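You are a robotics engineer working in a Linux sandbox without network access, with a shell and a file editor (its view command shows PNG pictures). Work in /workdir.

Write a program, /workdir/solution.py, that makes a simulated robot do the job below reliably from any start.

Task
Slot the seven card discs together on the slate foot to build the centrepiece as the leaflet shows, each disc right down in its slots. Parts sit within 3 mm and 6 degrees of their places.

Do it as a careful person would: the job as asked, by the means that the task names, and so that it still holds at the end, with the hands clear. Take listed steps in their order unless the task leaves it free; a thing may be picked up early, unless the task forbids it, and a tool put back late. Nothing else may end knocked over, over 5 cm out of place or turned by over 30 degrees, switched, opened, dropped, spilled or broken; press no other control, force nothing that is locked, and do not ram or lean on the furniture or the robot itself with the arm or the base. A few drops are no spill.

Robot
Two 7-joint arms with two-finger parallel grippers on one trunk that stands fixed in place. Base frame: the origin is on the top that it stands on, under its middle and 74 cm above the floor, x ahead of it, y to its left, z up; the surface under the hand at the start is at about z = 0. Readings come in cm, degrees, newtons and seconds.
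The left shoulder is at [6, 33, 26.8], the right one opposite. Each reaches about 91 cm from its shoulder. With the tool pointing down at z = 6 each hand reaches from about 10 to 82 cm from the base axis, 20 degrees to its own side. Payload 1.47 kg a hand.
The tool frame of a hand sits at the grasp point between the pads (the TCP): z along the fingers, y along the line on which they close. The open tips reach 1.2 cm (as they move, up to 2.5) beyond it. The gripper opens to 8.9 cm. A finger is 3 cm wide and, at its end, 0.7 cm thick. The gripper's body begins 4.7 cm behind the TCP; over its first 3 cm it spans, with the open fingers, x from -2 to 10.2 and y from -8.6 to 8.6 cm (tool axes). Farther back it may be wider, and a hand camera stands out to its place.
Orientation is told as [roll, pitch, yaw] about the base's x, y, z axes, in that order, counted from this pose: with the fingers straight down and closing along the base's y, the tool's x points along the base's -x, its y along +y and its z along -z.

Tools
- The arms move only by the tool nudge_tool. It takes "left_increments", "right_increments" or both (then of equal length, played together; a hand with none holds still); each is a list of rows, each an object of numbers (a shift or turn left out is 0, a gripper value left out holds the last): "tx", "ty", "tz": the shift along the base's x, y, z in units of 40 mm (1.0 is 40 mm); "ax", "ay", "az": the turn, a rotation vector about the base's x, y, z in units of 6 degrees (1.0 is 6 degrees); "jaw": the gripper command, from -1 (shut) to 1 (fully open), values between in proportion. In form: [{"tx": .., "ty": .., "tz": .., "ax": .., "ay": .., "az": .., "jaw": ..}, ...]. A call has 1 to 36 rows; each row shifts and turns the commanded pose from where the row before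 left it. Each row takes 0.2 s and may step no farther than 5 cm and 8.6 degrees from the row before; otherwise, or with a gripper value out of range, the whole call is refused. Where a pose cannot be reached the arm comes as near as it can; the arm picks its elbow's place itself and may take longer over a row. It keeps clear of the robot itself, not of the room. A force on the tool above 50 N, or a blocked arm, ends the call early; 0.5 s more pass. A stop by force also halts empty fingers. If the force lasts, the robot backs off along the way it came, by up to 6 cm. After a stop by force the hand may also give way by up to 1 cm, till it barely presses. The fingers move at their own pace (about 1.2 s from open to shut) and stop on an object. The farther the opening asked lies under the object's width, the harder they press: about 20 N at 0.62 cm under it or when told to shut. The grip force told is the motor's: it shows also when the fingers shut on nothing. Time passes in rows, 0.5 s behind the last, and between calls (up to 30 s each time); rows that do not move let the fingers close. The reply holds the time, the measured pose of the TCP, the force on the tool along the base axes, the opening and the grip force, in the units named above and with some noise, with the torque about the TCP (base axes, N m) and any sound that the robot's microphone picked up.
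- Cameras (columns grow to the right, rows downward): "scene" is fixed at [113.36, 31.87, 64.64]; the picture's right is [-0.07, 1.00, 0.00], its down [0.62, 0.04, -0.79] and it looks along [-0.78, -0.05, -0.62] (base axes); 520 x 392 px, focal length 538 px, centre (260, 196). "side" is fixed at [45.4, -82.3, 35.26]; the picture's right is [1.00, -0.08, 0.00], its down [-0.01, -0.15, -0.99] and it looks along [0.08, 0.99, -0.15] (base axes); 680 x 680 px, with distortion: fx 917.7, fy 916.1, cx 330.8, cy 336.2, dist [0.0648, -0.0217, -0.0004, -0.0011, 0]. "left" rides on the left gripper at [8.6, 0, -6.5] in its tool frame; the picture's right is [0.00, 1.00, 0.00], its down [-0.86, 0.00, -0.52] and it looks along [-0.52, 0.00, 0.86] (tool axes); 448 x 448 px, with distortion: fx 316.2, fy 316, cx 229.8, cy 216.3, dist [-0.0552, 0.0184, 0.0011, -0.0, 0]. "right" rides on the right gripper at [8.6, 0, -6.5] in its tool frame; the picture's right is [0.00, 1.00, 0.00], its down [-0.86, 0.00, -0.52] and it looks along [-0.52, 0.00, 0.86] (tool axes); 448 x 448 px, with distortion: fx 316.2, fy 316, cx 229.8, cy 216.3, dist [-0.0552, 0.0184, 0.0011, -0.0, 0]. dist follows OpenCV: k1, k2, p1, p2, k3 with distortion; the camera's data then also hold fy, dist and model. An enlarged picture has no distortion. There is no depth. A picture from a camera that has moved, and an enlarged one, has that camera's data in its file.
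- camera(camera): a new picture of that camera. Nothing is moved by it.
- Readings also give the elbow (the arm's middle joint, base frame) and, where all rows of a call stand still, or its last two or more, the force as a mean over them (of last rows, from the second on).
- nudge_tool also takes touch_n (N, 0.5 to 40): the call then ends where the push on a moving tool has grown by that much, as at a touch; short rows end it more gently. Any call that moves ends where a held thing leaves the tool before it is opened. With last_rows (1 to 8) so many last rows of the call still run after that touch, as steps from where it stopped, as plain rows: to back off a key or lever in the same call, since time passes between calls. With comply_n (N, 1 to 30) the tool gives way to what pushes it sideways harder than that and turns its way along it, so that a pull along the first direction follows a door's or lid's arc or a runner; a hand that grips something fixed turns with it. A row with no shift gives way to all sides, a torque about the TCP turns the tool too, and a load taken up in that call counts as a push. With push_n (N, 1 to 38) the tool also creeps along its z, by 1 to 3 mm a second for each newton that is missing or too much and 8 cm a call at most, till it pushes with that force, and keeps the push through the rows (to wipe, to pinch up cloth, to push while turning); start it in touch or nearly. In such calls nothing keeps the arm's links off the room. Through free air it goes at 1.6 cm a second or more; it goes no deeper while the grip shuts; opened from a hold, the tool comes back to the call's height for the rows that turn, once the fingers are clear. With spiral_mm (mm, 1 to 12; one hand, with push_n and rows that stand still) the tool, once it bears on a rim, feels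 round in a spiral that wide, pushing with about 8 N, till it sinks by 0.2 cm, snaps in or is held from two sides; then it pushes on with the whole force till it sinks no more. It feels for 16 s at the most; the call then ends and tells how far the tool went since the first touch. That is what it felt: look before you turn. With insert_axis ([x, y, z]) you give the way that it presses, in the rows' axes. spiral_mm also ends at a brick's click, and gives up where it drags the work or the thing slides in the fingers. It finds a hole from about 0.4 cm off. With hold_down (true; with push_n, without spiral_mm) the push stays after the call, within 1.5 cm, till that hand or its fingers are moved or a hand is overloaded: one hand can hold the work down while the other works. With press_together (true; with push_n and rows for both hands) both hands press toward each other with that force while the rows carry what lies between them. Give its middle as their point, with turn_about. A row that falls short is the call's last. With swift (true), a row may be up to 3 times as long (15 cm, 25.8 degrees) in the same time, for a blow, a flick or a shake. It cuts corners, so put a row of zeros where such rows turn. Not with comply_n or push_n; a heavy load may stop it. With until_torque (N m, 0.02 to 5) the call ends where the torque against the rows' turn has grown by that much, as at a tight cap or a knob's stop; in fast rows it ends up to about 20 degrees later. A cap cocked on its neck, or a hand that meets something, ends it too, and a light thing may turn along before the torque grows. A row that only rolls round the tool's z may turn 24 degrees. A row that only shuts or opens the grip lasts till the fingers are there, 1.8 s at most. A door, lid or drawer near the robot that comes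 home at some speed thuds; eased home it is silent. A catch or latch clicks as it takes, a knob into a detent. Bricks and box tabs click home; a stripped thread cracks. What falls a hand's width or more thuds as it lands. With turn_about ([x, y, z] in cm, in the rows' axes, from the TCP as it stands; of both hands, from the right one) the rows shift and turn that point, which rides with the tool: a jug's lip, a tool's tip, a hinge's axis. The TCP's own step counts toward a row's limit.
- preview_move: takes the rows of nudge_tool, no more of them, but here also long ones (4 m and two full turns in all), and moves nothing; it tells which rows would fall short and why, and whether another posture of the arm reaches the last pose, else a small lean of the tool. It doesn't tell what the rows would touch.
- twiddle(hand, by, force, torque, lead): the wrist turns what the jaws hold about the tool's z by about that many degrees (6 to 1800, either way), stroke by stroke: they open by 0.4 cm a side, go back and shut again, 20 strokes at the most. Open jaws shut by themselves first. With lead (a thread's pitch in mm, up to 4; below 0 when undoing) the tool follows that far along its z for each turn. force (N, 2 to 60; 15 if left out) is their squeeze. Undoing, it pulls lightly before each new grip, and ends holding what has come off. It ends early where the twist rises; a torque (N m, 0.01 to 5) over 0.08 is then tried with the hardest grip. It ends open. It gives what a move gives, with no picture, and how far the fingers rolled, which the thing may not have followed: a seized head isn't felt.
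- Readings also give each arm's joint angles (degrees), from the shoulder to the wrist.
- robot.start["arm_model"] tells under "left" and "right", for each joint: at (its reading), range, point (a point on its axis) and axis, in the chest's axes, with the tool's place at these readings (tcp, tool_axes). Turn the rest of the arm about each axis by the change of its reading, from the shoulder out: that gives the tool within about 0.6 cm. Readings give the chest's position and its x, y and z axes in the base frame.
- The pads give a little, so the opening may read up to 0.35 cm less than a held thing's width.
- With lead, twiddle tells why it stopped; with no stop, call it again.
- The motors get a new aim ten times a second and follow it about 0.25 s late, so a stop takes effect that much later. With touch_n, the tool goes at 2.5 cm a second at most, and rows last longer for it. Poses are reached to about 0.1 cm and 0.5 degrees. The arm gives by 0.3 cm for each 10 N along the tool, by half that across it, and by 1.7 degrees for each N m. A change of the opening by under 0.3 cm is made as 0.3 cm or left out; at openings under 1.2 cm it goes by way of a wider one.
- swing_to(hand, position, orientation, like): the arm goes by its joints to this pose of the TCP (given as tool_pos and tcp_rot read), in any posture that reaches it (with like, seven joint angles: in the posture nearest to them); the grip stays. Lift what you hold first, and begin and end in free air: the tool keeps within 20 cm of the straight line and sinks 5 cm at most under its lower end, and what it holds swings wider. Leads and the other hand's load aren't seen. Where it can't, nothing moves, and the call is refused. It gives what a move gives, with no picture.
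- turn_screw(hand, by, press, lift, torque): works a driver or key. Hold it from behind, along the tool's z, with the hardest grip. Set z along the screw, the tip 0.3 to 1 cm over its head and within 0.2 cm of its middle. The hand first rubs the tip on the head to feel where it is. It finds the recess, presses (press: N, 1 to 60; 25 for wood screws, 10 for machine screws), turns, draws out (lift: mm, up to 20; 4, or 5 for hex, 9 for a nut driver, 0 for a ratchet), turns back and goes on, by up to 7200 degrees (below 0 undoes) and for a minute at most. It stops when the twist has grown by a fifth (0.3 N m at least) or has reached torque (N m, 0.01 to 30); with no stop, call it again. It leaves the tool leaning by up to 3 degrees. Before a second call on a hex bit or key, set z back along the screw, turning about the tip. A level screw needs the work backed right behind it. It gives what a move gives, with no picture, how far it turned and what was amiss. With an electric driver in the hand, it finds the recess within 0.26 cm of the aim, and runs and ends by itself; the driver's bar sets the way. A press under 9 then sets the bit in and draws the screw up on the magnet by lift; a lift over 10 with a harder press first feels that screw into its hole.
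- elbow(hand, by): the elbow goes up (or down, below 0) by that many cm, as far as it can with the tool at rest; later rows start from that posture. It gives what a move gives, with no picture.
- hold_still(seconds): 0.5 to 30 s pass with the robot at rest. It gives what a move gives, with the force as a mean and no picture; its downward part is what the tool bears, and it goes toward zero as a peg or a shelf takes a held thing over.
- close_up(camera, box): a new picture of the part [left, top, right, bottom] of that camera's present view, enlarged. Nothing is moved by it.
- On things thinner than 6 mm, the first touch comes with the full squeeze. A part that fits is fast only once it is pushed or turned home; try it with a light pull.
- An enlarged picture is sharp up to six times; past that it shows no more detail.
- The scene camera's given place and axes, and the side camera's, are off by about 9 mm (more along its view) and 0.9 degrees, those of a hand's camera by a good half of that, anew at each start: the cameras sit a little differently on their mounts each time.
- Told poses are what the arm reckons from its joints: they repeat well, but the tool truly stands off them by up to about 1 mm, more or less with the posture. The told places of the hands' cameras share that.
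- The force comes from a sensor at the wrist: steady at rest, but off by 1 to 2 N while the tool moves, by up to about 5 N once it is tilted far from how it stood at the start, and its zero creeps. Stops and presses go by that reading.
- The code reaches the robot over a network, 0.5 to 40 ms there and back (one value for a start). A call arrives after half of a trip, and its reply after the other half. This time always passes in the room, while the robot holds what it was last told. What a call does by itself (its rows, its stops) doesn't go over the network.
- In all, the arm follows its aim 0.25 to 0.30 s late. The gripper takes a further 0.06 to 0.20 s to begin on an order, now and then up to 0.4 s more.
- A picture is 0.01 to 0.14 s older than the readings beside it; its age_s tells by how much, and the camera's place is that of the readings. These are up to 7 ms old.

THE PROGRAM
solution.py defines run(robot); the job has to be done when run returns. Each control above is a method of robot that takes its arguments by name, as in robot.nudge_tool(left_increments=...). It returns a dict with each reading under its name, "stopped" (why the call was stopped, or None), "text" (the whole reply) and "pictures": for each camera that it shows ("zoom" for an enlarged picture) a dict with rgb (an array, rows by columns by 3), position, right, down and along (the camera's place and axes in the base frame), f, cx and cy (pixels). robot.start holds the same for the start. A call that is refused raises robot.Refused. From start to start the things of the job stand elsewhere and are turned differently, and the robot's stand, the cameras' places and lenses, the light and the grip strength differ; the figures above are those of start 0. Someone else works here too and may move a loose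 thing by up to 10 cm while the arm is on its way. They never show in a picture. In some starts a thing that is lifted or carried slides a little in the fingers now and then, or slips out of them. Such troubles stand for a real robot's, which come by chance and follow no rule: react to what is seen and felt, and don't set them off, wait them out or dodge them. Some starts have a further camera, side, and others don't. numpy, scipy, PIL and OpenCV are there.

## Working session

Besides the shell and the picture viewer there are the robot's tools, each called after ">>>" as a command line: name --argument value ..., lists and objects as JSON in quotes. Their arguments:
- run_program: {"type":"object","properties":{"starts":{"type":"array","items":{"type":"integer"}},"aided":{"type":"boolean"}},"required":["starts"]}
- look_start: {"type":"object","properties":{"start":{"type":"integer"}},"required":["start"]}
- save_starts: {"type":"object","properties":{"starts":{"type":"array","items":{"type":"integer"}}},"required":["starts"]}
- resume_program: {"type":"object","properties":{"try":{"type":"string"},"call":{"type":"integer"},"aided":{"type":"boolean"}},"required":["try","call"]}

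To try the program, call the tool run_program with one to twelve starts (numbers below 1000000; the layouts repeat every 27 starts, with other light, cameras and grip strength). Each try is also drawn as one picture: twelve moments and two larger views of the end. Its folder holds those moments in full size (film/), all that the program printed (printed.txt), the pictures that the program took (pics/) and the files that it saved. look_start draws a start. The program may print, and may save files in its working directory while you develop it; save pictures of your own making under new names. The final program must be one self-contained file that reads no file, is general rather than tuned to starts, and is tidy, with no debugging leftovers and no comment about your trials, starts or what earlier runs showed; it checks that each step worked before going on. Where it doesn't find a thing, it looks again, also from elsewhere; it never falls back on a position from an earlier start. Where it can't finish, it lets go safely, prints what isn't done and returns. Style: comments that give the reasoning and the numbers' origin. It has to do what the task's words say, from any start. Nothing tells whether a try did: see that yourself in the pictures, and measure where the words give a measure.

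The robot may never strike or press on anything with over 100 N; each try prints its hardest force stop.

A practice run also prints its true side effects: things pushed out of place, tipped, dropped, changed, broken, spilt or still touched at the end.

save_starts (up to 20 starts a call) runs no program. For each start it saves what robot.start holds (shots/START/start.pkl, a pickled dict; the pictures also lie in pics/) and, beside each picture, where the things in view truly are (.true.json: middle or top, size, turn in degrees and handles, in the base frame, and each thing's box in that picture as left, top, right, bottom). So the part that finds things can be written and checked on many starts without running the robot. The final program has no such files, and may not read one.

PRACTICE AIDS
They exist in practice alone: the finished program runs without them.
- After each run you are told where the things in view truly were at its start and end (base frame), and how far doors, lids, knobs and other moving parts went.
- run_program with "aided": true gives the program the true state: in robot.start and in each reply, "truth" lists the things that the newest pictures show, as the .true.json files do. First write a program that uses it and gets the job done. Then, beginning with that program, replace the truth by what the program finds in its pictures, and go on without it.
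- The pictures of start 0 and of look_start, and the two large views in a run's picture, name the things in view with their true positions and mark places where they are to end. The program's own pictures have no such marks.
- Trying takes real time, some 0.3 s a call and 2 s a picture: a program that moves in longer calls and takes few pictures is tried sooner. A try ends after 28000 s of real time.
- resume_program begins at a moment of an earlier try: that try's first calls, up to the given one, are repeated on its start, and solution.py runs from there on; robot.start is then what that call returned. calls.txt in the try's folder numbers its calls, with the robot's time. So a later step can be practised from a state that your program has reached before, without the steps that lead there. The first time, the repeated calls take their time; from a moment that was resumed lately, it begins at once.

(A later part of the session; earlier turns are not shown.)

```bash
cd /workdir && cat src/d_fit.py src/e_plan.py
```

```text
# ---------------------------------------------------------------- fitting shapes to pictures

class View:
    """A picture, freed of lens distortion, with its camera (x right, y down, z along the view)."""

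    def __init__(self, picture):
        self.f, self.centre = picture["f"], np.array([picture["cx"], picture["cy"]])
        self.rgb = np.ascontiguousarray(picture["rgb"], np.uint8)
        if "dist" in picture:
            lens = [np.array([[self.f, 0, self.centre[0] - 0.5], [0, fy, self.centre[1] - 0.5], [0, 0, 1]])
                    for fy in (picture["fy"], self.f)]
            self.rgb = cv2.undistort(self.rgb, lens[0], np.array(picture["dist"], float), None, lens[1])
        self.size = np.array(self.rgb.shape[1::-1])
        self.camera = np.eye(4)
        self.camera[:3, :3] = Rotation.from_matrix(np.c_[picture["right"], picture["down"], picture["along"]]).as_matrix()
        self.camera[:3, 3] = picture["position"]
        self.in_front = []          # (plate, pose) of things that only hide others, like the fingers
        # The square root evens out edges in shadow and in light.
        self.smooth = cv2.GaussianBlur(16 * np.sqrt(self.rgb.astype(np.float32) + 12), (0, 0), 0.9)
        self.slopes = [cv2.Sobel(self.smooth, cv2.CV_32F, dx, 1 - dx, scale=1 / 8) for dx in (1, 0)]
        self.steepness = np.sqrt(np.sum(self.slopes[0] ** 2 + self.slopes[1] ** 2, 2)) + 1e-6
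        self.grain = max(0.4, float(np.median(self.steepness)))     # most pixels lie on no edge

    def project(self, points):
        q = carry(inv(self.camera), points)
        return self.centre - 0.5 + self.f * q[..., :2] / np.maximum(q[..., 2:], 1e-3)

    def rays(self, pixels):
        return unit(np.c_[(pixels + 0.5 - self.centre) / self.f, np.ones(len(pixels))] @ self.camera[:3, :3].T)

    def inside(self, pixels, margin=3):
        return np.all((pixels >= margin) & (pixels < self.size - 1 - margin), axis=-1)

    def shadow(self, points):
        """The mask of the pixels that a convex body with these corners covers."""
        mask = np.zeros(self.rgb.shape[:2], np.uint8)
        points = points[carry(inv(self.camera), points)[:, 2] > 1]
        if len(points):
            cv2.fillConvexPoly(mask, cv2.convexHull(np.rint(self.project(points)).astype(np.int32)), 1)
        return mask

    def blank(self, spheres):
        """Note which pixels are open: those off the border that show no finger and none of the robot's spheres."""
        self.open = np.pad(np.ones(self.size[::-1] - 2, np.uint8), 1)
        depths = carry(inv(self.camera), spheres[:, :3])[:, 2]
        for pixel, depth, radius in zip(self.project(spheres[:, :3]), depths, spheres[:, 3]):
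            if depth > radius + 1:
                cv2.circle(self.open, np.rint(pixel).astype(int), round(self.f * radius / depth), 0, -1)
        for plate, T in self.in_front:
            self.open &= 1 - self.shadow(carry(T, plate.points))

    def pixels_per_cm(self, point):
        return self.f / np.linalg.norm(point - self.camera[:3, 3])

    def edges(self, plate, T, others=()):
        """Points of a plate's edges that show here (plate's frame), and their normals in the picture."""
        eye = self.camera[:3, 3]
        index = np.flatnonzero(plate.showing(carry(inv(T), eye)))
        index = index[self.inside(self.project(carry(T, plate.points[index])))]
        for other, where in [(plate, T), *others, *self.in_front]:
            index = index[~other.hides(carry(inv(where), eye), carry(inv(where) @ T, plate.points[index]))]
        points = plate.points[index]
        along = self.project(carry(T, points + 0.01 * plate.directions[index])) - self.project(carry(T, points))
        # An edge that points at the camera shrinks to nothing and has no normal.
        long_enough = np.linalg.norm(along, axis=1) > 0.002 * self.pixels_per_cm(T[:3, 3])
        return points[long_enough], unit(along[long_enough])[:, ::-1] * [1, -1]

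    def certainty(self, steepness):
        """0 for a change of colour that grain could make, rising to 1 for a clear edge."""
        return np.clip((steepness - 1.6 * self.grain) / (2 + 2 * self.grain), 0, 1)

    def nearest_edge(self, pixels, normals, reach):
        """Distance along each normal to the likeliest edge, and that edge's certainty."""
        if not len(pixels):
            return np.zeros(0), np.zeros(0)
        grid = (pixels[:, None, None] + np.arange(-reach - 2, reach + 3)[:, None, None] * normals[:, None, None]
                + np.arange(-1, 2)[:, None] * (normals[:, ::-1] * [1, -1])[:, None, None]).astype(np.float32)
        colours = cv2.remap(self.smooth, grid.reshape(len(pixels), -1, 2), None, cv2.INTER_LINEAR,
                            borderMode=cv2.BORDER_REPLICATE).reshape(*grid.shape[:3], 3).mean(2)
        g = np.linalg.norm(colours[:, 2:] - colours[:, :-2], axis=2) / 2
        before, here, after = g[:, :-2], g[:, 1:-1], g[:, 2:]
        offsets = np.arange(-reach, reach + 1) + 0.5 * (before - after) / np.minimum(before - 2 * here + after, -1e-6)
        weight = np.where((here >= before) & (here > after), self.certainty(here), 0)
        best = np.argmax(weight * np.exp(-1.5 * np.minimum(np.abs(offsets) / reach, 3) ** 2), axis=1)
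        rows = np.arange(len(pixels))
        return np.where(weight[rows, best] > 0, offsets[rows, best], 0), weight[rows, best]

    def edge_maps(self, tolerance):
        """For eight directions, how much of such an edge lies within so many pixels."""
        size = 2 * int(tolerance / 2) + 1
        maps = []
        for a in np.arange(8) * math.pi / 8:
            g = np.linalg.norm(self.slopes[0] * math.cos(a) + self.slopes[1] * math.sin(a), axis=2)
            g = cv2.dilate(cv2.blur(self.certainty(g) * (g / self.steepness) ** 8, (3, 3)), np.ones((size, size)))
            maps.append(cv2.GaussianBlur(g, (0, 0), max(0.5, tolerance / 2)))
        return np.array(maps)


class Fit:
    """Lays a model on pictures.

    layout(x) gives the model as a list of (plate, pose) for parameters x that are within about
    `spread` of zero.  `others` only hide parts of it.  cameras(x), if given, moves the views too.
    """

    def __init__(self, views, layout, spread, others=(), cameras=None):
        self.views, self.layout, self.others, self.cameras = views, layout, list(others), cameras
        self.spread = np.array(spread, float)
        self.x = np.zeros(len(spread))

    def parts(self, x):
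        if self.cameras:
            for view, camera in zip(self.views, self.cameras(x)):
                view.camera = camera
        return self.layout(x)

    def linearise(self):
        """The model's edge points in all views, and how their pixels move with the parameters."""
        parts = self.parts(self.x)
        groups = [(k, i, *view.edges(plate, T, parts[:i] + parts[i + 1:] + self.others))
                  for k, view in enumerate(self.views) for i, (plate, T) in enumerate(parts)]

        def pixels(x):
            poses = [T for _, T in self.parts(x)]
            return np.vstack([self.views[k].project(carry(poses[i], points)) for k, i, points, _ in groups])

        moved = np.stack([pixels(self.x + d) for d in np.diag(self.spread / 1000)], axis=-1)
        self.pixels = pixels(self.x)
        self.slope = (moved - self.pixels[..., None]) * 1000
        self.points, self.normals = (np.vstack([g[j] for g in groups]) for j in (2, 3))
        self.view_of, self.part_of = (np.concatenate([np.full(len(g[2]), g[j]) for g in groups]) for j in (0, 1))
        self.across = np.einsum("ni,nij->nj", self.normals, self.slope)

    def search(self, share=1.0, beam=12):
        """Try the whole range of the parameters, coarse to fine, keeping the best few at each scale."""
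        self.linearise()
        if len(self.pixels) < 10:
            return self
        some = slice(None, None, 1 + len(self.pixels) // 400)
        pixels, slope, view_of = self.pixels[some], self.slope[some] * share, self.view_of[some]
        direction = np.rint(np.arctan2(*self.normals[some].T[::-1]) * 8 / math.pi).astype(int) % 8
        # Step along the combinations of parameters that move the edges independently, each by a like number of pixels.
        _, gain, axes = np.linalg.svd(self.across * share / math.sqrt(len(self.across)), full_matrices=False)
        gain, reach = np.maximum(gain, 1e-6), np.abs(axes).sum(1)
        step = 1.5
        while np.prod(2 * np.rint(gain * reach / step) + 1) > 30000:
            step *= 2
        tries, counts = np.zeros((1, len(self.x))), np.rint(gain * reach / step)
        while step > 1:
            around = np.array(list(itertools.product(*(np.arange(-c, c + 1) for c in counts)))) * step / gain @ axes
            tries = np.unique((tries[:, None] + around).reshape(-1, len(self.x)).round(6), axis=0)
            tries = tries[np.abs(tries).max(1) <= max(1.15, np.abs(tries).max(1).min())]
            score = np.zeros(len(tries))
            for k, view in enumerate(self.views):
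                own, maps = view_of == k, view.edge_maps(1.3 * step)
                for rows in np.array_split(np.arange(len(tries)), 1 + len(tries) // 2000):
                    at = np.clip(pixels[own] + np.moveaxis(slope[own] @ tries[rows].T, -1, 0) + 0.5, 0, view.size - 1).astype(int)
                    score[rows] += maps[direction[own], at[..., 1], at[..., 0]].sum(1)
            tries = tries[np.argsort(-score)[:beam]]
            step /= 2
            counts = np.minimum(np.rint(gain * reach / step), 1)
        self.x = self.x + tries[0] * share * self.spread
        return self

    def match(self, reach):
        self.linearise()
        self.offsets, self.weights = np.zeros((2, len(self.pixels)))
        for k, view in enumerate(self.views):
            own = self.view_of == k
            self.offsets[own], self.weights[own] = view.nearest_edge(self.pixels[own], self.normals[own], reach)
        self.hits = (self.weights > 0.1) & (np.abs(self.offsets) < 1.3)

    def refine(self, reaches=(5, 4, 3, 2, 2)):
        """Robust least squares on the distances to the nearest edges."""
        for reach in reaches:
            self.match(reach)
            step = np.zeros(len(self.x))
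            for _ in range(6):
                # Far misses belong to other edges and count for little.
                w = self.weights / (1 + ((self.across @ step - self.offsets) / (reach / 2.5)) ** 2) ** 2
                normal = (self.across.T * w) @ self.across + np.eye(len(step))
                step = np.linalg.solve(normal, (self.across.T * w) @ self.offsets - self.x / self.spread)
            self.x = self.x + step * self.spread
        self.match(2)
        return self

    def support(self, part=None, view=None):
        """The share of the showing edge points that lie on an edge of the picture."""
        own = (self.part_of == part if part is not None else True) & (self.view_of == view if view is not None else True)
        own = np.broadcast_to(own, self.weights.shape)
        return np.sum(self.hits & own) / max(own.sum(), 20)

    def least_support(self):
        return min(self.support(view=k) for k in range(len(self.views)))

    def tally(self):
        """Edge points that are in the pictures, less those that are not: it tells one outline from another."""
        return 2 * self.hits.sum() - len(self.hits)


# ---------------------------------------------------------------- ways through free air

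def room(poses, spheres, solids):
    """The least gap to the table and the solids of spheres that ride through the poses."""
    centres = np.array([carry(T, spheres[:, :3]) for T in poses])
    return np.min(np.minimum(centres[..., 2], distance(centres, solids)) - spheres[:, 3])


def above(T, solids):
    """The lowest pose over T from which a hand with a disc can swing away."""
    hand = np.array([*PALM_BALLS, LOAD_BALL])
    return next(far for far in (pose(z=rise) @ T for rise in itertools.count(3)) if room([far], hand, solids) > 2.8)


def glide(*poses):
    """Poses about 1 cm and 5 degrees apart along straight moves through the given ones."""
    found = []
    for a, b in zip(poses, poses[1:]):
        step = np.r_[b[:3, 3] - a[:3, 3], rotvec(b @ inv(a))]
        for share in np.linspace(0, 1, 2 + int(np.abs(step / (1, 1, 1, 5, 5, 5)).max())):
            found.append(pose(*a[:3, 3]) @ twist(share * step) @ pose(*-a[:3, 3]) @ a)
    return found


def circles(spheres):
    """Points round the outlines of spheres as seen from above."""
    spheres = np.reshape(spheres, (-1, 1, 4))
    return np.reshape(spheres[..., :2] + spheres[..., 3:] * ring(1, 12)[:, ::2], (-1, 2))


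def hull(points):
    return points[ConvexHull(points).vertices]


def outside(points, area):
    """How far points lie, as seen from above, beyond the sides of a convex area."""
    return (points[..., :2] @ area.equations[:, :2].T + area.equations[:, 2]).max(-1)


OVERHANG = 4.5      # the table is reckoned about this much smaller than it is, so no wall can be nearer to it
# A hand swings to `far`, comes straight down to `near` and goes on to `work`.
Stroke = namedtuple("Stroke", "cost work near far at_work at_far", defaults=[np.inf] + 5 * [None])


class Planner:
    """Picks postures for one arm, and ways between them, that keep clear of all that is known."""

    def __init__(self, arm, solids, spheres, area, floor, comfort, failed):
        self.arm, self.solids, self.spheres, self.area, self.floor = arm, solids, spheres, area, floor
        self.comfort = comfort      # a swing that passes closer than this to anything costs more
        self.failed = failed        # poses at which this hand's work has come to nothing
        self.top = corners(solids)[:, 2].max() if solids else 0.0

    def clearance(self, q, at_work=False):
        """Each posture's least gap to the table, the things, the other arm, the trunk and itself.

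        A hand at work is left to a closer check against the table and the things.
        """
        arm = self.arm
        centres = arm.centres(q)
        own = (arm.link >= 2) & ~(at_work & (np.arange(len(arm.link)) == len(arm.link) - 1))
        points, radii = centres[:, own], arm.radii[own]
        gaps = points[..., 2] - self.floor * (arm.link[own] >= 4)
        low = points[..., 2] - radii < self.top + 6
        gaps[low] = np.minimum(gaps[low], distance(points[low], self.solids))
        gaps[:, at_work & (arm.link[own] == 7)] = np.inf
        apart = cdist(points.reshape(-1, 3), self.spheres[:, :3]) - self.spheres[:, 3]
        gaps = np.minimum(gaps, apart.min(1).reshape(gaps.shape))
        far, near = arm.link >= 5, arm.link <= 2
        folded = np.linalg.norm(centres[:, far, None] - centres[:, None, near], axis=3) - arm.radii[near]
        return np.minimum((gaps - radii).min(1), (folded.min(2) - arm.radii[far]).min(1))

    def overhang(self, q):
        """How far each posture sticks out of the area that is known to be free of walls."""
        return np.maximum((outside(self.arm.centres(q), self.area) + self.arm.radii).max(1), 0)

    def risk(self, q, at_work=False):
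        # The robot stops of its own accord where these spheres come within 1 to 2 cm of its other parts.
        gap, overhang = self.clearance(q, at_work), self.overhang(q)
        tight = np.maximum(5 - gap, 0) ** 2 / 2 + 20 * np.maximum(2.2 - gap, 0)
        return np.where((gap > 0.8) & (overhang < OVERHANG), tight + overhang ** 2 / 2, np.inf)

    def posture(self, T, near=None, at_work=False):
        """The cost of the best posture for a pose of the tool, and that posture."""
        q = self.arm.postures(T)
        if not len(q):
            return np.inf, None
        cost = self.arm.strain(q)
        if near is not None:
            cost = cost + np.abs(q - near).max(1) / 8
        # The least strained ones, and a sample of the rest in case those run into something.
        order = np.argsort(cost)
        some = np.r_[order[:4], order[4::1 + len(q) // 60]]
        cost = cost[some] + self.risk(q[some], at_work)
        return cost.min(), q[some[np.argmin(cost)]]

    def stroke(self, work, opening, solids, standoff=0.0):
        """The way down to a pose among the solids; its last stretch, `standoff` long, runs along the fingers."""
        near, hand = work @ pose(z=-standoff), hand_balls(opening)
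        path = [work, work @ pose(z=-standoff / 2)] + [pose(z=rise) @ near for rise in (0, 1.5, 3, 5, 7, 10, 13)]
        # The parts' places are known to about a millimetre.
        gap = room(path, hand, solids)
        if gap < 0.12:
            return Stroke()
        far = above(near, self.solids)
        cost, at_work = self.posture(work, at_work=True)
        more, at_far = self.posture(far, near=at_work) if cost < np.inf else (np.inf, None)
        cost += more + 30 * max(0.5 - gap, 0)
        cost += sum(25 * (np.linalg.norm(work - there) < 1.5) + 10 * (np.linalg.norm(work - there) < 8) for there in self.failed)
        return Stroke(cost, work, near, far, at_work, at_far)

    def swing_cost(self, a, b, margin):
        """The cost of turning all joints evenly from a to b."""
        travel = np.abs(b - a).max()
        q = np.linspace(a, b, 3 + int(travel / 3))
        tool = self.arm.frames(q)[:, 7, :3, 3]
        # swing_to itself refuses to bow out by 20 cm or to sag by 5.
        bow = np.linalg.norm(tool - np.linspace(tool[0], tool[-1], len(q)), axis=1).max()
        if bow > 15 or tool[:, 2].min() < min(tool[0, 2], tool[-1, 2]) - 3.5:
            return np.inf
        gap, overhang = self.clearance(q), self.overhang(q)
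        if gap.min() < margin or overhang.max() > max(OVERHANG, overhang[0]) + 1:
            return np.inf
        return 1 + travel / 60 + np.sum(np.maximum(self.comfort - gap, 0) ** 2 + overhang ** 2) / 10

    def stops(self, start, goal, shuffle):
        """Postures that a way may lead through: higher up, and more or less far out from the column."""
        found, column = [], self.arm.shoulder[:2]
        for q, rise, pull in itertools.product((start, goal), (8, 20, 35), (0, 1)):
            T = self.arm.tool(q)
            out = T[:2, 3] - column
            found.append(self.posture(pose(*pull * (36 * unit(out) - out), rise) @ T, near=q)[1])
        found = [q for q in found if q is not None]
        ends = [start, goal] + found
        for _ in range(12 + shuffle):
            a, b = (ends[i] for i in RANDOM.integers(len(ends), size=2))
            found.append(a + (b - a) * RANDOM.uniform(0.3, 0.7) + RANDOM.normal(0, shuffle / 4, 7))
        return [q for q in found if np.all((q > self.arm.low + 3) & (q < self.arm.high - 3))]

    def way(self, start, goal, refused=()):
        """The postures to swing through, by a cheapest-first search that tests swings only when it must."""
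        margin = min(2.0, self.clearance(np.array([start, goal])).min() - 0.3)
        for shuffle in (0, 40, 100):
            nodes = [start, goal] + self.stops(start, goal, shuffle)
            queue, reached = [(0.0, 0.0, True, [0])], set()
            while queue:
                _, cost, tested, path = heapq.heappop(queue)
                here = nodes[path[-1]]
                if path[-1] in reached or (len(path) == 2 and any(np.allclose(here, q, atol=2) for q in refused)):
                    continue
                still = 0 if path[-1] == 1 else 1 + np.abs(goal - here).max() / 60
                if not tested:
                    cost += self.swing_cost(nodes[path[-2]], here, margin)
                    if cost < np.inf:
                        heapq.heappush(queue, (cost + still, cost, True, path))
                elif path[-1] == 1:
                    return [nodes[i] for i in path[1:]]
                else:
                    reached.add(path[-1])
                    for i in set(range(len(nodes))) - reached:
                        least = (2 - (i == 1)) + (np.abs(nodes[i] - here).max() + np.abs(goal - nodes[i]).max()) / 60
                        heapq.heappush(queue, (cost + least, cost, False, path + [i]))
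        raise NoWay("no clear way for the arm")
```

```bash
cd /workdir && cat src/f_body.py
```

```text
# ---------------------------------------------------------------- moving and looking

GAP = 1.8                       # the jaws' opening round a disc's faces: room for 7 mm of error each side
RIM_GAP = 2 * RADIUS + 0.7      # and round its rim: little more, for the tips go forward as the jaws shut
# One finger as the hand's camera sees it (tool y, and z from its tip), a little too large; it hides things.
FINGER = Plate([(-0.05, 0.1), (-0.05, -7), (3.8, -7), (2.4, -3.4), (1.6, -3.2), (1.6, -1.1), (0.8, -1.1), (0.8, 0.1)],
               3.4, 2.0)


def other(hand):
    return HANDS[hand == HANDS[0]]


def fingers(tool, opening):
    return [(FINGER, tool @ pose(y=side * opening / 2, z=tip_reach(opening), yaw=side * 90)) for side in (-1, 1)]


class Hold:
    """A disc in a hand; `place` is its pose in the tool's frame."""

    def __init__(self, hand, disc, place):
        self.hand, self.disc, self.place = hand, disc, place
        self.by_rim = bool(abs(place[1, 1]) < 0.5)
        self.width, self.opening = (2 * RADIUS, RIM_GAP) if self.by_rim else (THICK, GAP)

    def spin(self):
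        """Of a disc held by its faces: the turn about the tool's y from the fingers' direction to its top."""
        return math.degrees(math.atan2(self.place[0, 2], self.place[2, 2]))

    def squared(self):
        """The hold once the pads have pushed the disc to their middle and, if they meet its faces, flat."""
        x, _, z = self.place[:3, 3]
        if self.by_rim:
            return Hold(self.hand, self.disc, pose(y=-self.place[1, 3]) @ self.place)
        return Hold(self.hand, self.disc, pose(x, 0, z, spin=self.spin()))


class Body:
    """The robot: its readings, its moves and its cameras."""

    def __init__(self, robot, things):
        self.robot, self.things, self.readings = robot, things, dict(robot.start)
        self.arms = {hand: Arm(robot.start["arm_model"][hand], robot.start["chest position"]) for hand in HANDS}
        self.lenses = {name: View(picture) for name, picture in robot.start["pictures"].items()}
        self.mounts = {hand: inv(self.tool(hand)) @ self.lenses[hand].camera for hand in HANDS}
        self.camera_errors = {}     # from a hand camera's told pose to its true one, once measured
        self.table_tints = {}       # for each camera, the table's tint in each whole picture
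        self.floor = 0.0            # the hands stay above this while a thing's place is unknown
        self.load = None            # the hold on the disc that is being carried
        self.exits = {}             # for a hand that is at work, the pose to draw back to; None for straight up
        self.failed = []            # (hand, pose) of strokes that came to nothing
        arms = np.vstack([self.spheres(hand) for hand in HANDS])
        # No wall stands where the arms are, nor where their shoulders turn.
        self.free = hull(circles(np.vstack([arms, *((*arm.shoulder, 13) for arm in self.arms.values())])))
        self.table = circles([(*arm.shoulder, 5) for arm in self.arms.values()])       # points that span what is known of it
        cameras = [(*lens.camera[:3, 3], 4) for lens in self.lenses.values()]
        self.fixtures = np.vstack([TRUNK_BALLS, *(ball for ball in cameras if cdist([ball[:3]], arms[:, :3]).min() > 13)])

    def call(self, control, **arguments):
        """Use a control; every reply is checked for a disc that is no longer in the fingers."""
        reply = getattr(self.robot, control)(**arguments)
        self.readings.update(reply)
        if self.load and not self.grips(self.load):
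            load, self.load = self.load, None
            raise Astray(load.disc, (self.tool(load.hand) @ load.place)[:3, 3], "has slipped out of the fingers")
        return reply

    def tool(self, hand):
        T = pose(*self.readings[hand + "_tool_pos"])
        T[:3, :3] = Rotation.from_euler("xyz", self.readings[hand + "_tcp_rot"], degrees=True).as_matrix()
        return T @ DOWN

    def joints(self, hand):
        return np.array(self.readings[hand + "_joint angles"], float)

    def opening(self, hand):
        return self.readings[hand + "_gripper_width"]

    def spheres(self, hand, last_link=7):
        arm = self.arms[hand]
        return np.c_[arm.centres(self.joints(hand))[0], arm.radii][arm.link <= last_link]

    def known(self):
        return [thing for thing in self.things if thing.T is not None]

    def solids(self, without=None):
        return [solid for thing in self.known() for solid in thing.solids(without=without)]

    def plates(self, without=None):
        return [plate for thing in self.known() for plate in thing.plates(without)]

    # The jaws

    def jaws(self, hand, opening):
        self.call("nudge_tool", **{hand + "_increments": [{"jaw": 2 * opening / FULL_OPENING - 1}]})
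        self.arms[hand].cover(max(opening, GAP))

    def grips(self, hold):
        """Whether the fingers press on something of the disc's size."""
        least, most = (hold.width - 0.35, hold.width + 0.2) if hold.by_rim else (THICK / 2, 2 * THICK)
        return least < self.opening(hold.hand) < most and self.readings[hold.hand + "_grip_force"] > 2

    def pinch(self, hold):
        """Shut the jaws on a disc; edge to edge they are only asked for their least step, 0.3, under its width."""
        self.jaws(hold.hand, hold.width - 0.3 if hold.by_rim else 0)
        if not self.grips(hold):
            self.call("hold_still", seconds=0.5)        # the gripper now and then begins late
        if not self.grips(hold):
            print("   pinch", self.opening(hold.hand), self.readings[hold.hand + "_grip_force"])  #D
            self.jaws(hold.hand, hold.opening)
            raise Trouble(f"the fingers did not close on the {hold.disc.colour} disc")

    def let_go(self):
        load, self.load = self.load, None
        self.jaws(load.hand, load.opening)
        return load

    # Straight moves, close to the work

    def move(self, hand, T, step=2.5, rest=0, **options):
        """Go straight to T; returns why the move was stopped, if it was."""
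        here = self.tool(hand)
        shift, turning = T[:3, 3] - here[:3, 3], rotvec(T @ inv(here))
        count = max(1, math.ceil(np.linalg.norm(shift) / step), math.ceil(np.linalg.norm(turning) / 6))
        row = dict(zip(("tx", "ty", "tz", "ax", "ay", "az"), (np.r_[shift / 4, turning / 6] / count).tolist()))
        rows = [row] * count + [{"tx": 0.0}] * rest
        return self.call("nudge_tool", **{hand + "_increments": rows}, **options)["stopped"]

    def lift(self, hand, rise, **options):
        return self.move(hand, pose(z=rise) @ self.tool(hand), **options)

    def settle(self, hand, T, point):
        """Bring a point of the tool to where it is at T, as closely as the joints' friction lets it."""
        for _ in range(4):
            here = self.tool(hand)
            miss = carry(T, point) - carry(here, point)
            askew = np.linalg.norm(rotvec(T @ inv(here))) > 0.4
            if np.linalg.norm(miss[:2]) < 0.05 and abs(miss[2]) < 0.12 and not askew:
                break
            # A joint that comes unstuck overshoots, so a small miss is only made up in part.
            self.move(hand, T if askew or np.linalg.norm(miss) > 0.2 else pose(*0.6 * miss) @ here, rest=2)
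        return np.linalg.norm(carry(T, point) - carry(self.tool(hand), point))

    def reach(self, hand, T, point):
        """Go to T with a light touch, where nothing should be in the way."""
        if self.move(hand, T, touch_n=5):
            raise Trouble(f"the {hand} hand touched something on its way")
        if self.settle(hand, T, point) > 0.25:
            raise NoWay(f"the {hand} arm falls short")

    def exit(self, hand):
        return above(self.tool(hand), self.solids()) if self.exits[hand] is None else self.exits[hand]

    def withdraw(self):
        """Draw back any hand that is at work."""
        for hand in list(self.exits):
            far = self.exit(hand)
            if self.move(hand, far):        # a disc that has just been lost can end a move once more
                self.move(hand, far)
            del self.exits[hand]

    # Swings, through free air

    def planner(self, hand, alone=False):
        """alone: as if the other arm, apart from its column, had already made room, unless it is at work."""
        # Nor does a wall stand where a hand is meant to work, or where the leaflet's reader would sit.
        spots = [(*carry(thing.T, (0, -80, 0)), 20) if isinstance(thing, Leaflet) else (*where[:3, 3], 14)
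                 for thing in self.known() for where, _ in thing.solids()]
        area = ConvexHull(np.vstack([self.free, self.table, circles(spots)]))
        spheres = self.spheres(other(hand), 1 if alone and other(hand) not in self.exits else 7)
        if other(hand) in self.exits:
            back = (self.exit(other(hand)) - self.tool(other(hand)))[:3, 3]
            spheres = np.vstack([spheres, spheres[self.arms[other(hand)].link >= 4] + (*back, 0)])
        # A disc is carried low, so that it would not fall far; an empty hand keeps farther off.
        comfort = 3 if self.load and self.load.hand == hand else 5
        return Planner(self.arms[hand], self.solids(), np.vstack([self.fixtures, spheres]), area, self.floor, comfort,
                       [there for used, there in self.failed if used == hand])

    def swing(self, hand, goal):
        """Go to a posture by a clear way; the way is planned anew wherever the arm did otherwise."""
        arm, refused, way = self.arms[hand], [], []
        for _ in range(14):
            way = way or self.planner(hand).way(self.joints(hand), goal, refused)
            q = way.pop(0)
            T = arm.tool(q)
            orientation = Rotation.from_matrix((T @ DOWN)[:3, :3]).as_euler("xyz", degrees=True)
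            try:
                stopped = self.call("swing_to", hand=hand, position=T[:3, 3].tolist(),
                                    orientation=orientation.tolist(), like=q.tolist())["stopped"]
            except self.robot.Refused:
                refused, way = refused + [q], []
                if sum(np.array_equal(q, goal) for q in refused) > 2:
                    break
                continue
            if stopped and "left the tool" not in stopped:
                raise Bump(f"the {hand} arm was stopped on its way: {stopped}")
            if not way and not stopped:
                return
            if stopped or np.abs(self.joints(hand) - q).max() > 8:
                way = []
        raise NoWay(f"the {hand} arm found no way")

    def make_room(self, hand, postures):
        """Move the other arm aside if it is close to any of these postures."""
        idle, arm = self.arms[other(hand)], self.arms[hand]
        used, radii = arm.centres(postures).reshape(-1, 3), np.tile(arm.radii, len(postures))
        movable = idle.link >= 2

        def crowding(q):
            gaps = (cdist(idle.centres(q)[0, movable], used) - radii).min(1) - idle.radii[movable]
            wanted = np.where(idle.link[movable] > 2, 10, 5)
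            return np.max(np.maximum(wanted - gaps, 0) ** 2 / 2 + 20 * np.maximum(2.5 - gaps, 0))

        now = self.joints(other(hand))
        if crowding(now) < 3 or other(hand) in self.exits:
            return
        # Resting postures, with the hand high and pointing down.  While the upper arm stands about upright,
        # joints 1 and 3 can turn against each other, which swings the shoulder's bulge out of the way.
        rests = np.array([(idle.mirror * bearing - twisted, back, twisted, 85 - back, 0, 95, 0)
                          for bearing in range(-105, 106, 15) for back in (-5, -20) for twisted in range(-90, 91, 30)], float)
        rests = rests[np.all((rests > idle.low + 10) & (rests < idle.high - 10), axis=1)]
        planner = self.planner(other(hand))
        costs = planner.risk(rests) + [crowding(q) + planner.overhang(np.linspace(now, q, 7)).max() for q in rests]
        costs += np.abs(rests[:, 2]) / 45 + np.abs(rests - now)[:, :6].max(1) / 60
        for best in np.argsort(costs)[:4]:
            if costs[best] < crowding(now):
                with contextlib.suppress(NoWay):
                    return self.swing(other(hand), rests[best])

    def go(self, hand, posture, then=()):
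        """Swing to a posture, with room for the postures that are to follow it."""
        self.make_room(hand, np.vstack([np.linspace(self.joints(hand), posture, 6), *then]))
        self.swing(hand, posture)

    def begin(self, hand, stroke, then=()):
        """Swing to the top of a stroke."""
        if stroke.cost == np.inf:
            raise NoWay(f"the {hand} hand cannot work there")
        self.go(hand, stroke.at_far, [stroke.at_work, *then])
        self.exits[hand] = None

    def visit(self, choices, near=None):
        """Go to the handiest of several (penalty, hand, pose); returns that hand."""
        planners, options = {hand: self.planner(hand, alone=True) for hand in HANDS}, []
        for penalty, hand, T in sorted(choices, key=lambda choice: choice[0]):
            if len(options) >= 3 and penalty > options[2][0]:
                break
            cost, q = planners[hand].posture(T, self.joints(hand) if near is None else near)
            if cost < np.inf:
                options = sorted(options + [(penalty + cost, hand, q)], key=lambda option: option[0])
        for _, hand, q in options[:3]:
            try:
                self.go(hand, q)
                return hand
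            except NoWay:
                pass
        raise NoWay("no hand can get to a place to look from")

    # Pictures

    def look(self, camera, points=None, still=False):
        """A picture of the present view, enlarged to just take in these points."""
        lens, box = self.lenses[camera], None
        if camera in HANDS:
            if not still:
                self.call("hold_still", seconds=0.5)        # the arm trails its aim, the picture the readings
            lens.camera = self.tool(camera) @ self.mounts[camera]
        if points is not None:
            pixels = lens.project(points)
            low, high = np.clip([pixels.min(0) - 10, pixels.max(0) + 10], 0, lens.size)
            if np.all(high - low > 20) and np.all(high - low < 0.9 * lens.size):
                box = [*np.floor(low).astype(int).tolist(), *np.ceil(high).astype(int).tolist()]
        if box:
            view = View(self.call("close_up", camera=camera, box=box)["pictures"]["zoom"])
        else:
            view = View(self.call("camera", camera=camera)["pictures"][camera])
        if camera in HANDS:
            view.camera = view.camera @ self.camera_errors.get(camera, np.eye(4))
            view.in_front = fingers(self.tool(camera), self.opening(camera))
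        standing = [self.spheres(hand, 4 if hand == camera else 7) for hand in HANDS]
        view.blank(np.vstack([TRUNK_BALLS, *standing]))
        # Colours are judged against the table's, which only whole pictures show enough of.
        seen = self.table_tints.setdefault(camera, [])
        if not box:
            seen.append(table_tint(view))
        view.balance = np.median(seen or [table_tint(view)], 0)
        if not box:
            self.table = hull(np.vstack([self.table, table_spots(view)]))
        return view
```

```bash
cd /workdir && cat src/g_find.py src/h_measure.py
```

```text
# ---------------------------------------------------------------- finding things by their colours

# Each material's ln(red / green), ln(green / blue) and ln(green), less those of the teal table top
# in the same picture, and their scatter; measured over many cameras and lights.
PAINTS = {"table": ((0.04, 0.00, 0.0), (0.05, 0.035, 0.4)),
          "wood": ((0.49, 0.29, 0.0), (0.08, 0.10, 0.25)),
          "slate": ((0.27, -0.03, -0.35), (0.04, 0.03, 0.22)),
          "brass": ((0.48, 0.75, -0.7), (0.08, 0.18, 0.5)),
          "paper": ((0.31, 0.06, 0.4), (0.05, 0.04, 0.3)),
          "pink": ((0.60, 0.09, -0.1), (0.05, 0.05, 0.3)),
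          "grey": ((0.32, 0.06, 0.25), (0.05, 0.06, 0.3)),
          "green": ((0.05, 0.30, 0.1), (0.05, 0.06, 0.3)),
          "gold": ((0.45, 0.58, 0.2), (0.06, 0.08, 0.3))}
CARDS = ("pink", "grey", "green", "gold")


def tint(rgb):
    red, green, blue = np.moveaxis(np.log(np.asarray(rgb, np.float32) + 4), -1, 0)
    return np.stack([red - green, green - blue, green], axis=-1)


def unlikeness(tints, paint):
    middle, scatter = PAINTS[paint]
    return np.sum(((tints - middle) / scatter) ** 2, axis=-1)


def table_tint(view):
    """The tint of the table: that of the most teal fifth of the open pixels that are not nearly black."""
    tints = tint(cv2.GaussianBlur(view.rgb, (0, 0), 0.8))[view.open >= view.open.max()]
    tints = tints[tints[:, 2] >= min(3.5, np.median(tints[:, 2]))]
    redness = tints[:, 0] - 0.6 * tints[:, 1]
    # The limits are the table's under the strongest colour casts, in case little of it shows.
    return np.clip(np.median(tints[redness <= np.percentile(redness, 20)], 0), (-0.45, -0.22, 4.0), (-0.17, 0.06, 5.2))


def balanced(view):
    return tint(cv2.GaussianBlur(view.rgb, (0, 0), 0.8)) - view.balance


def bare_table(view):
    """The mask of the pixels that surely show the table: the sky in the window is of its hue, but brighter."""
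    tints = balanced(view)
    bare = (unlikeness(tints, "table") < 6.8) & (tints[..., 2] < 0.45)
    return cv2.erode(bare.astype(np.uint8) * view.open, np.ones((7, 7)))


def table_spots(view):
    """Places where a picture shows the table, drawn 6% towards the camera to allow for its errors."""
    rays, eye = view.rays(np.argwhere(cv2.erode(bare_table(view), np.ones((3, 3))))[::7, ::-1]), view.camera[:3, 3]
    rays = rays[rays[:, 2] < -0.3]
    return (eye - 0.94 * rays * eye[2] / rays[:, 2:])[:, :2]


class Glance:
    """A whole picture, sorted by material."""

    def __init__(self, view):
        self.view, tints = view, balanced(view)
        like = {paint: 1 / (1 + (unlikeness(tints, paint) / 9) ** 3) for paint in PAINTS}
        table, wood = like["table"], like["wood"]
        card = np.max([like[paint] for paint in CARDS], 0)
        dark = np.clip(3 * (cv2.blur(tints[..., 2], (61, 61)) - tints[..., 2]), 0, 1) * (1 - table)
        # The brown floor passes for wood or brass, but lies outside the table's outline.
        top = cv2.erode((table > 0.7).astype(np.uint8) * view.open, np.ones((5, 5)))
        if top.any():
            cv2.fillConvexPoly(top, cv2.convexHull(cv2.findNonZero(top)), 1)
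        top = cv2.dilate(top, np.ones((9, 9)))
        # What each kind of spot gains or loses by what is seen there.  Bare table round a thing
        # proves little by itself, so it gains little.
        gains = {"table": 1.3 * table - 0.8,
                 "board": top * np.maximum(2 * wood, 0.9 * card) - table - 0.6,
                 "card": 1.2 * np.maximum(card, wood) - table - 0.5,
                 "slate": 2 * top * np.maximum(like["slate"], like["brass"] / 2) - table - 0.7,
                 "brass": 3 * top * cv2.dilate(like["brass"], np.ones((5, 5))) - table - 1,
                 "paper": 1.5 * like["paper"] * (1 - dark) - 2 * table - 0.6,
                 "print": 3 * dark - 2 * table - 1}
        self.gains = {kind: (gain * view.open).astype(np.float32) for kind, gain in gains.items()}

    def score(self, spots, places):
        """How well a thing's spots fit this picture, for each of the places (x, y, yaw)."""
        view, total = self.view, np.zeros(len(places), np.float32)
        eye, axes = view.camera[:3, 3], view.camera[:3, :3].astype(np.float32)
        turns = turn(2, places[:, 2]).astype(np.float32)
        away = (np.c_[places[:, :2], 0 * places[:, 0]] - eye).astype(np.float32)
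        away_own = np.einsum("nji,nj->ni", turns, away)
        origin, to_camera = away @ axes, np.einsum("ji,njk->nik", axes, turns)
        for kind, point, normal in spots:
            q = origin + to_camera @ point
            pixels = (view.centre + view.f * q[:, :2] / np.maximum(q[:, 2:], 1e-3)).clip(0, view.size - 1).astype(int)
            facing = -(away_own + point) @ normal / np.maximum(q[:, 2], 1e-3)
            total += self.gains[kind][pixels[:, 1], pixels[:, 0]] * np.clip(4 * facing - 0.3, 0, 1)
        # A near picture counts for more than a far one.
        return total / len(spots) * np.minimum(view.f / np.linalg.norm(away, axis=1) / 6, 2)


def spots_of(thing):
    """Sample spots on and round a thing: (kind, point, the side from which it shows)."""
    up, spots = (0, 0, 1), []
    circle = turn(2, np.arange(15, 360, 30))[:, :, 0]
    if isinstance(thing, Leaflet):
        def panel(foot, x, s):
            slope = np.array([0, LEAFLET_RIDGE - foot, LEAFLET_TOP])
            return (x, foot, 0) + s * unit(slope), (0, np.sign(foot) * slope[2], abs(slope[1]))

        spots += [("paper", *panel(LEAFLET_FRONT, x, s)) for x in (-20, -7, 7, 20) for s in (1, 13.5, 28.5)]
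        spots += [("paper", *panel(LEAFLET_FRONT, x, 6.3)) for x in (-9, 4.5, 19.5)]
        spots += [("paper", *panel(LEAFLET_BACK, x, s)) for x in (-20, 0, 20) for s in (4, 25)]
        # The dark round plan at the lower right, and the foot drawn at the upper left.
        spots += [("print", *panel(LEAFLET_FRONT, 12.5 + 3.5 * x, 6.3 + 3.5 * s)) for x, s, _ in circle[::2]]
        spots += [("print", *panel(LEAFLET_FRONT, x, 18)) for x in (-17, -13)]
        spots += [("table", (x, LEAFLET_FRONT - 2, 0), (0, -1, 0.6)) for x in range(-20, 21, 8)]
        spots += [("table", (x, y, 0), (x, 0, 12)) for x in (-23.5, 23.5) for y in (-8, -2, 6)]
        spots += [("table", (x, LEAFLET_BACK + 2.5, 0), (0, 1, 0.3)) for x in (-16, 0, 16)]
    elif isinstance(thing, Rack):
        end = thing.length / 2
        spots += [("board", (x, y, RACK_TOP), up) for x in (-2.9, 0, 2.9) for y in np.linspace(0.7 - end, end - 0.7, 7)]
        spots += [("table", (x, y, 0), (x, 0, 2)) for x in (-5, 5) for y in np.linspace(1 - end, end - 1, 5)]
        spots += [("table", (x, side * (end + 1.8), 0), (0, side, 0.6)) for x in (-2.5, 0, 2.5) for side in (-1, 1)]
    else:
        spots += [("slate", (5.2 * x, 5.2 * y, FOOT_TOP), (x, y, 1 if thing.discs() else 4)) for x, y, _ in circle]
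        spots += [("table", (7.6 * x, 7.6 * y, 0), (x, y, 1)) for x, y, _ in circle]
        if len(thing.discs()) < 3:
            spots += [("brass", (x, y, FOOT_TOP + 1.5), up) for x in (-2.7, 0, 2.7) for y in PAIR]
    for disc, x, side in itertools.product(thing.discs(), (-2.2, 2.2), (-1, 1)):
        spots.append(("card", carry(disc.place, (x, 0, 1.2)), side * disc.place[:3, 1]))
    return [(kind, np.float32(point), np.float32(unit(np.array(side, float)))) for kind, point, side in spots]


def doubt(places, refuted):
    """How often a close look near each place has been in vain."""
    return sum(np.linalg.norm(places[:, :2] - T[:2, 3], axis=1) < 4 for T in refuted)


def likeliest(thing, glances, places, count=1, middle=None, refuted=()):
    """The best (score, pose) of a thing among the places (x, y, yaw), each polished, none close to another.

    Of places that no picture shows, those nearest to `middle` come first.
    """
    spots = spots_of(thing)

    def scores(some):
        total, doubts = sum(glance.score(spots, some) for glance in glances), doubt(some, refuted)
        total = np.minimum(total, total * 0.4 ** doubts) - doubts / 4
        return total if middle is None else total - np.hypot(*(some[:, :2] - middle).T) / 2000

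    found, rough = [], scores(places)
    while len(found) < count and len(places):
        starts = places[np.argsort(-rough)[:5]]
        for step in (1.0, 0.5):
            starts = (starts[:, None] + np.array(list(itertools.product((-1, 0, 1), repeat=3))) * (step, step, 5 * step)).reshape(-1, 3)
            fine = scores(starts)
            starts = starts[np.argsort(-fine)[:5]]
        found.append((fine.max(), pose(*starts[0, :2], 0, starts[0, 2])))
        far = np.hypot(*(places[:, :2] - starts[0, :2]).T) > 8
        places, rough = places[far], rough[far]
    return sorted(found, key=lambda entry: -entry[0])


def places_in(low, high, step, yaws):
    return np.stack(np.meshgrid(np.arange(low[0], high[0], step), np.arange(low[1], high[1], step), yaws), -1).reshape(-1, 3)


class Trace:
    """Where a picture shows a card's colour that the known things do not account for: 1 if so, -1 if not."""

    def __init__(self, view, colour, things, table):
        self.view, tints = view, balanced(view)
        unlike = {paint: unlikeness(tints, paint) for paint in PAINTS}
        # The floor beside the table is as brown as the racks, and the leaflet has discs printed on it.
        unlike["paper"] = unlike[colour]
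        rival, covered = np.minimum(np.minimum(unlike["table"], unlike["wood"]), 36), np.zeros(view.open.shape, bool)
        for T, half, paint in (solid for thing in things for solid in thing.painted_solids()):
            mask = view.shadow(corners([(T, np.add(half, 0.2))])) > 0
            rival, covered = np.where(mask, np.minimum(rival, unlike[paint]), rival), covered | mask
        gain = np.tanh((rival - unlike[colour]) / 6)
        # Walls pass for grey card and the floor for gold, so what shows beyond the table counts for nothing.
        rays, eye = view.rays(np.argwhere(np.ones(gain.shape))[:, ::-1]), view.camera[:3, 3]
        beyond = outside(eye - rays * eye[2] / np.minimum(rays[:, 2:], -0.01), ConvexHull(table)).reshape(gain.shape) > 1
        # Where a known thing shows, the disc may still lie behind it.
        self.gain = np.where(covered, np.maximum(gain, -0.1), gain) * view.open * ~beyond

    def guesses(self, count):
        """Middles and normals of discs that would cover some of the coloured pixels: flat ones, and others."""
        weights = np.maximum(cv2.blur(self.gain, (7, 7)), 1e-2).ravel() ** 3
        rows, columns = np.unravel_index(RANDOM.choice(weights.size, count, p=weights / weights.sum()), self.gain.shape)
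        rays = self.view.rays(np.c_[columns, rows])
        flat, eye = RANDOM.random(count) < 0.3, self.view.camera[:3, 3]
        heights = np.where(flat, THICK / 2, RANDOM.exponential(5, count))
        middles = eye + rays * ((heights - eye[2]) / np.minimum(rays[:, 2], -0.1))[:, None]
        return np.c_[middles, np.where(flat[:, None], (0, 0, 1), unit(RANDOM.normal(size=(count, 3))))]

    def mean(self, points):
        columns, rows = np.moveaxis(np.clip(self.view.project(points) + 0.5, 0, self.view.size - 1).astype(int), -1, 0)
        return self.gain[rows, columns].mean(1)

    def score(self, faces, middles, normals):
        """The gain over each disc's face, by the area that it takes up against a disc that lies flat below."""
        eye = self.view.camera[:3, 3]
        facing = np.abs(np.sum(unit(eye - middles) * normals, 1)) + THICK / RADIUS
        # A patch that goes on all round the disc is too large to be it.
        halo = self.mean(middles[:, None] + ring(RADIUS + 1, 12)[:, ::2] @ self.view.camera[:3, :2].T)
        return (self.mean(faces) - np.maximum(halo, 0)) * facing * (eye[2] / np.maximum(eye[2] - middles[:, 2], 8)) ** 2


def likeliest_disc(traces, solids, refuted=()):
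    """The (score, pose but for its spin) of the disc that best explains the traces, by breeding guesses."""
    face = np.vstack([ring(radius, count) for radius, count in ((1.3, 5), (2.4, 10), (3.2, 15))])

    def axes(normals):
        level = unit(np.cross(normals, (1e-3, 2e-3, 1)))
        return np.stack([level, normals, np.cross(level, normals)], axis=-1)

    def scores(guesses):
        middles, normals = guesses[:, :3], unit(guesses[:, 3:])
        offsets = np.einsum("nij,pj->npi", axes(normals), face)
        seen = sum(trace.score(middles[:, None] + offsets, middles, normals) for trace in traces)
        # It has to rest on something, without being sunk into it.
        body = middles[:, None] + offsets * RADIUS / 3.2
        gap = np.minimum(body[..., 2], distance(body, solids)).min(1)
        return seen * 0.5 ** doubt(middles, refuted) - 0.1 * len(traces) * np.maximum(np.abs(gap) - 0.4, 0)

    guesses = np.vstack([trace.guesses(2400 // len(traces)) for trace in traces])
    for size in np.geomspace(1.2, 0.1, 10):
        best = guesses[np.argsort(-scores(guesses))[:40]]
        steps = RANDOM.normal(size=(20, 40, 6)) * size * (1, 1, 0.6, 0.2, 0.2, 0.2)
        guesses = np.vstack([best, *(best + steps)])
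    fine = scores(guesses)
    best, T = guesses[np.argmax(fine)], np.eye(4)
    T[:3] = np.c_[axes(unit(best[3:])), best[:3]]
    return fine.max(), T


# ---------------------------------------------------------------- measuring things

def viewpoint(target, yaw, height, back=0.0, aside=0.0, slant=0.0):
    """A tool pose over a target, drawn back to its camera's side and slanted that way about the target."""
    return pose(*target, yaw, -slant) @ pose(-back, aside, height) @ DOWN


def around(T, margin):
    """Points round the disc at T."""
    return corners([(T, np.add(DISC_SOLID, margin))])


def locate(thing, T, views, spread, others=()):
    """Fit a thing's place on the table (x, y, z, yaw) to pictures, from T on; returns it and the fit."""
    T = pose(z=-T[2, 3]) @ T
    fit = Fit(views, lambda x: thing.laid_out(T @ pose(*x)), spread, others).search().search(0.25).refine()
    debug("locate " + thing.name, fit, T @ pose(*fit.x))  #D
    return T @ pose(*fit.x), fit


def free_fit(plate, T, views, spread, others=(), reaches=(7, 5, 4, 3, 2, 2), search=False):
    """Fit one plate, free in all six ways; returns its pose and the fit."""
    fit = Fit(views, lambda x: [(plate, T @ twist(x))], spread, others)
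    if search:
        fit.search().search(0.25)
    return T @ twist(fit.refine(reaches).x), fit


def loose_fit(plate, T, views, others=()):
    """Fit a disc whose pose is known roughly and whose spin not at all: first its rim, then its slots."""
    T, _ = free_fit(BLANK, T, views, (0.7, 0.7, 0.7, 10, 0.01, 10), others, search=True)
    spins, score = np.arange(360), np.zeros(360)
    turns = T[:3, :3] @ turn(1, spins)
    for view in views:
        side = np.sign(carry(inv(T), view.camera[:3, 3])[1])
        slots = (np.hypot(*plate.points[:, ::2].T) < RADIUS - 0.15) & (plate.points[:, 1] * side > 0.99 * plate.half)
        pixels, ahead = (view.project(T[:3, 3] + np.einsum("sij,pj->spi", turns, points[slots]))
                         for points in (plate.points, plate.points + 0.01 * plate.directions))
        direction = np.rint(np.arctan2(*np.moveaxis(ahead - pixels, -1, 0)) * -8 / math.pi).astype(int) % 8
        at = np.clip(pixels + 0.5, 0, view.size - 1).astype(int)
        score += (view.edge_maps(2.5)[direction, at[..., 1], at[..., 0]] * view.open[at[..., 1], at[..., 0]]).sum(1)
    fits = []
    for _ in range(4):
        spin = np.argmax(score)
        score[np.abs(wrap(spins - spin)) < 10] = -1
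        fits.append(free_fit(plate, T @ pose(spin=spin), views, (0.2, 0.2, 0.2, 2, 2, 2), others))
    print("   spins", [(round(angles(inv(T) @ found)[1]), int(fit.tally())) for found, fit in fits])  #D
    return max(fits, key=lambda found: found[1].tally())


def misfits(view, T, others):
    """How badly the disc at T fits each kind of card, by its tint and by its slots; None if it hardly shows."""
    eye = view.camera[:3, 3]
    facing = unit(carry(inv(T), eye))[1]
    # Spots on its upper part that miss the slots and the gold disc's heart.
    points = carry(T, [(x, np.sign(facing) * THICK / 2, z) for x in np.linspace(-2.8, 2.8, 15) for z in np.linspace(-1, 2, 7)
                       if 1.7 < math.hypot(x, z) < 3.0 and (z < 1.5 or abs(x) < 1.5)])
    points = points[view.inside(view.project(points))]
    for plate, where in others + view.in_front:
        points = points[~plate.hides(carry(inv(where), eye), carry(inv(where), points))]
    if len(points) < 8 or abs(facing) < 0.15:
        return None
    columns, rows = np.rint(view.project(points)).astype(int).T
    seen = np.median(balanced(view)[rows, columns], 0)
    tallies = {colour: free_fit(DISC[colour], T, [view], (0.2, 0.1, 0.1, 0.5, 3, 1), others)[1].tally() for colour in CARDS}
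    print("   card", seen, [round(float(unlikeness(seen, c))) for c in CARDS], [int(tallies[c]) for c in CARDS])  #D
    return {colour: unlikeness(seen, colour) - tallies[colour] / 2 for colour in CARDS}


def in_fingers(view, hold, tool):
    """The hold as the hand's own picture shows it, or as it was if the disc cannot be made out.

    A disc that is held by its faces shows edge-on, which only tells where its plane is.
    """
    plate, T = hold.disc.plate, tool @ hold.place
    if hold.by_rim:
        found, fit = loose_fit(plate, T, [view])
    else:
        fit = Fit([view], lambda x: [(plate, T @ pose(y=x[0]))], [0.15]).search().refine()
        found = T @ pose(y=fit.x[0])
    debug("in fingers", fit, inv(tool) @ found)  #D
    return Hold(hold.hand, hold.disc, inv(tool) @ found) if fit.support() > 0.55 else hold


def in_plane(view, hold, tool, others):
    """The hold as a picture of the disc's face shows it, or None; and whether its slots showed how it is spun.

    Its weight may have slid it down by as much as the fingers overlap it, and turned it a little.
    """
    T, others, found = tool @ hold.place, others + fingers(tool, THICK), []
    for sunk in np.arange(0, 2.6, 0.8):
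        start = pose(*sunk * (T[2, 1] * T[:3, 1] - (0, 0, 1))) @ T
        fit = Fit([view], lambda x, start=start: [(BLANK, start @ pose(x[0], 0, x[1]))], (0.9, 0.9), others).search().refine()
        found.append((fit.support(), fit.parts(fit.x)[0][1], fit))
    share, T, fit = max(found, key=lambda entry: entry[0])
    debug("in plane", fit, inv(tool) @ T, np.round([f[0] for f in found], 2))  #D
    if share < 0.55:
        return None, False
    found = []
    for spin in range(-20, 21, 4):
        fit = Fit([view], lambda x, spin=spin: [(hold.disc.plate, T @ pose(x[0], 0, x[1], spin=spin + x[2]))], (0.05, 0.05, 2), others)
        fit.refine((4, 3, 2, 2))
        slots = np.hypot(*fit.points[:, ::2].T) < RADIUS - 0.08
        found.append((np.sum(fit.hits[slots]) / (np.sum(slots) + 6), fit.parts(fit.x)[0][1], fit))
    share, spun, fit = max(found, key=lambda entry: entry[0])
    debug("in plane slots", fit, inv(tool) @ spun, np.round([f[0] for f in found], 2))  #D
    return Hold(hold.hand, hold.disc, inv(tool) @ (spun if share > 0.55 else T)), share > 0.55
```

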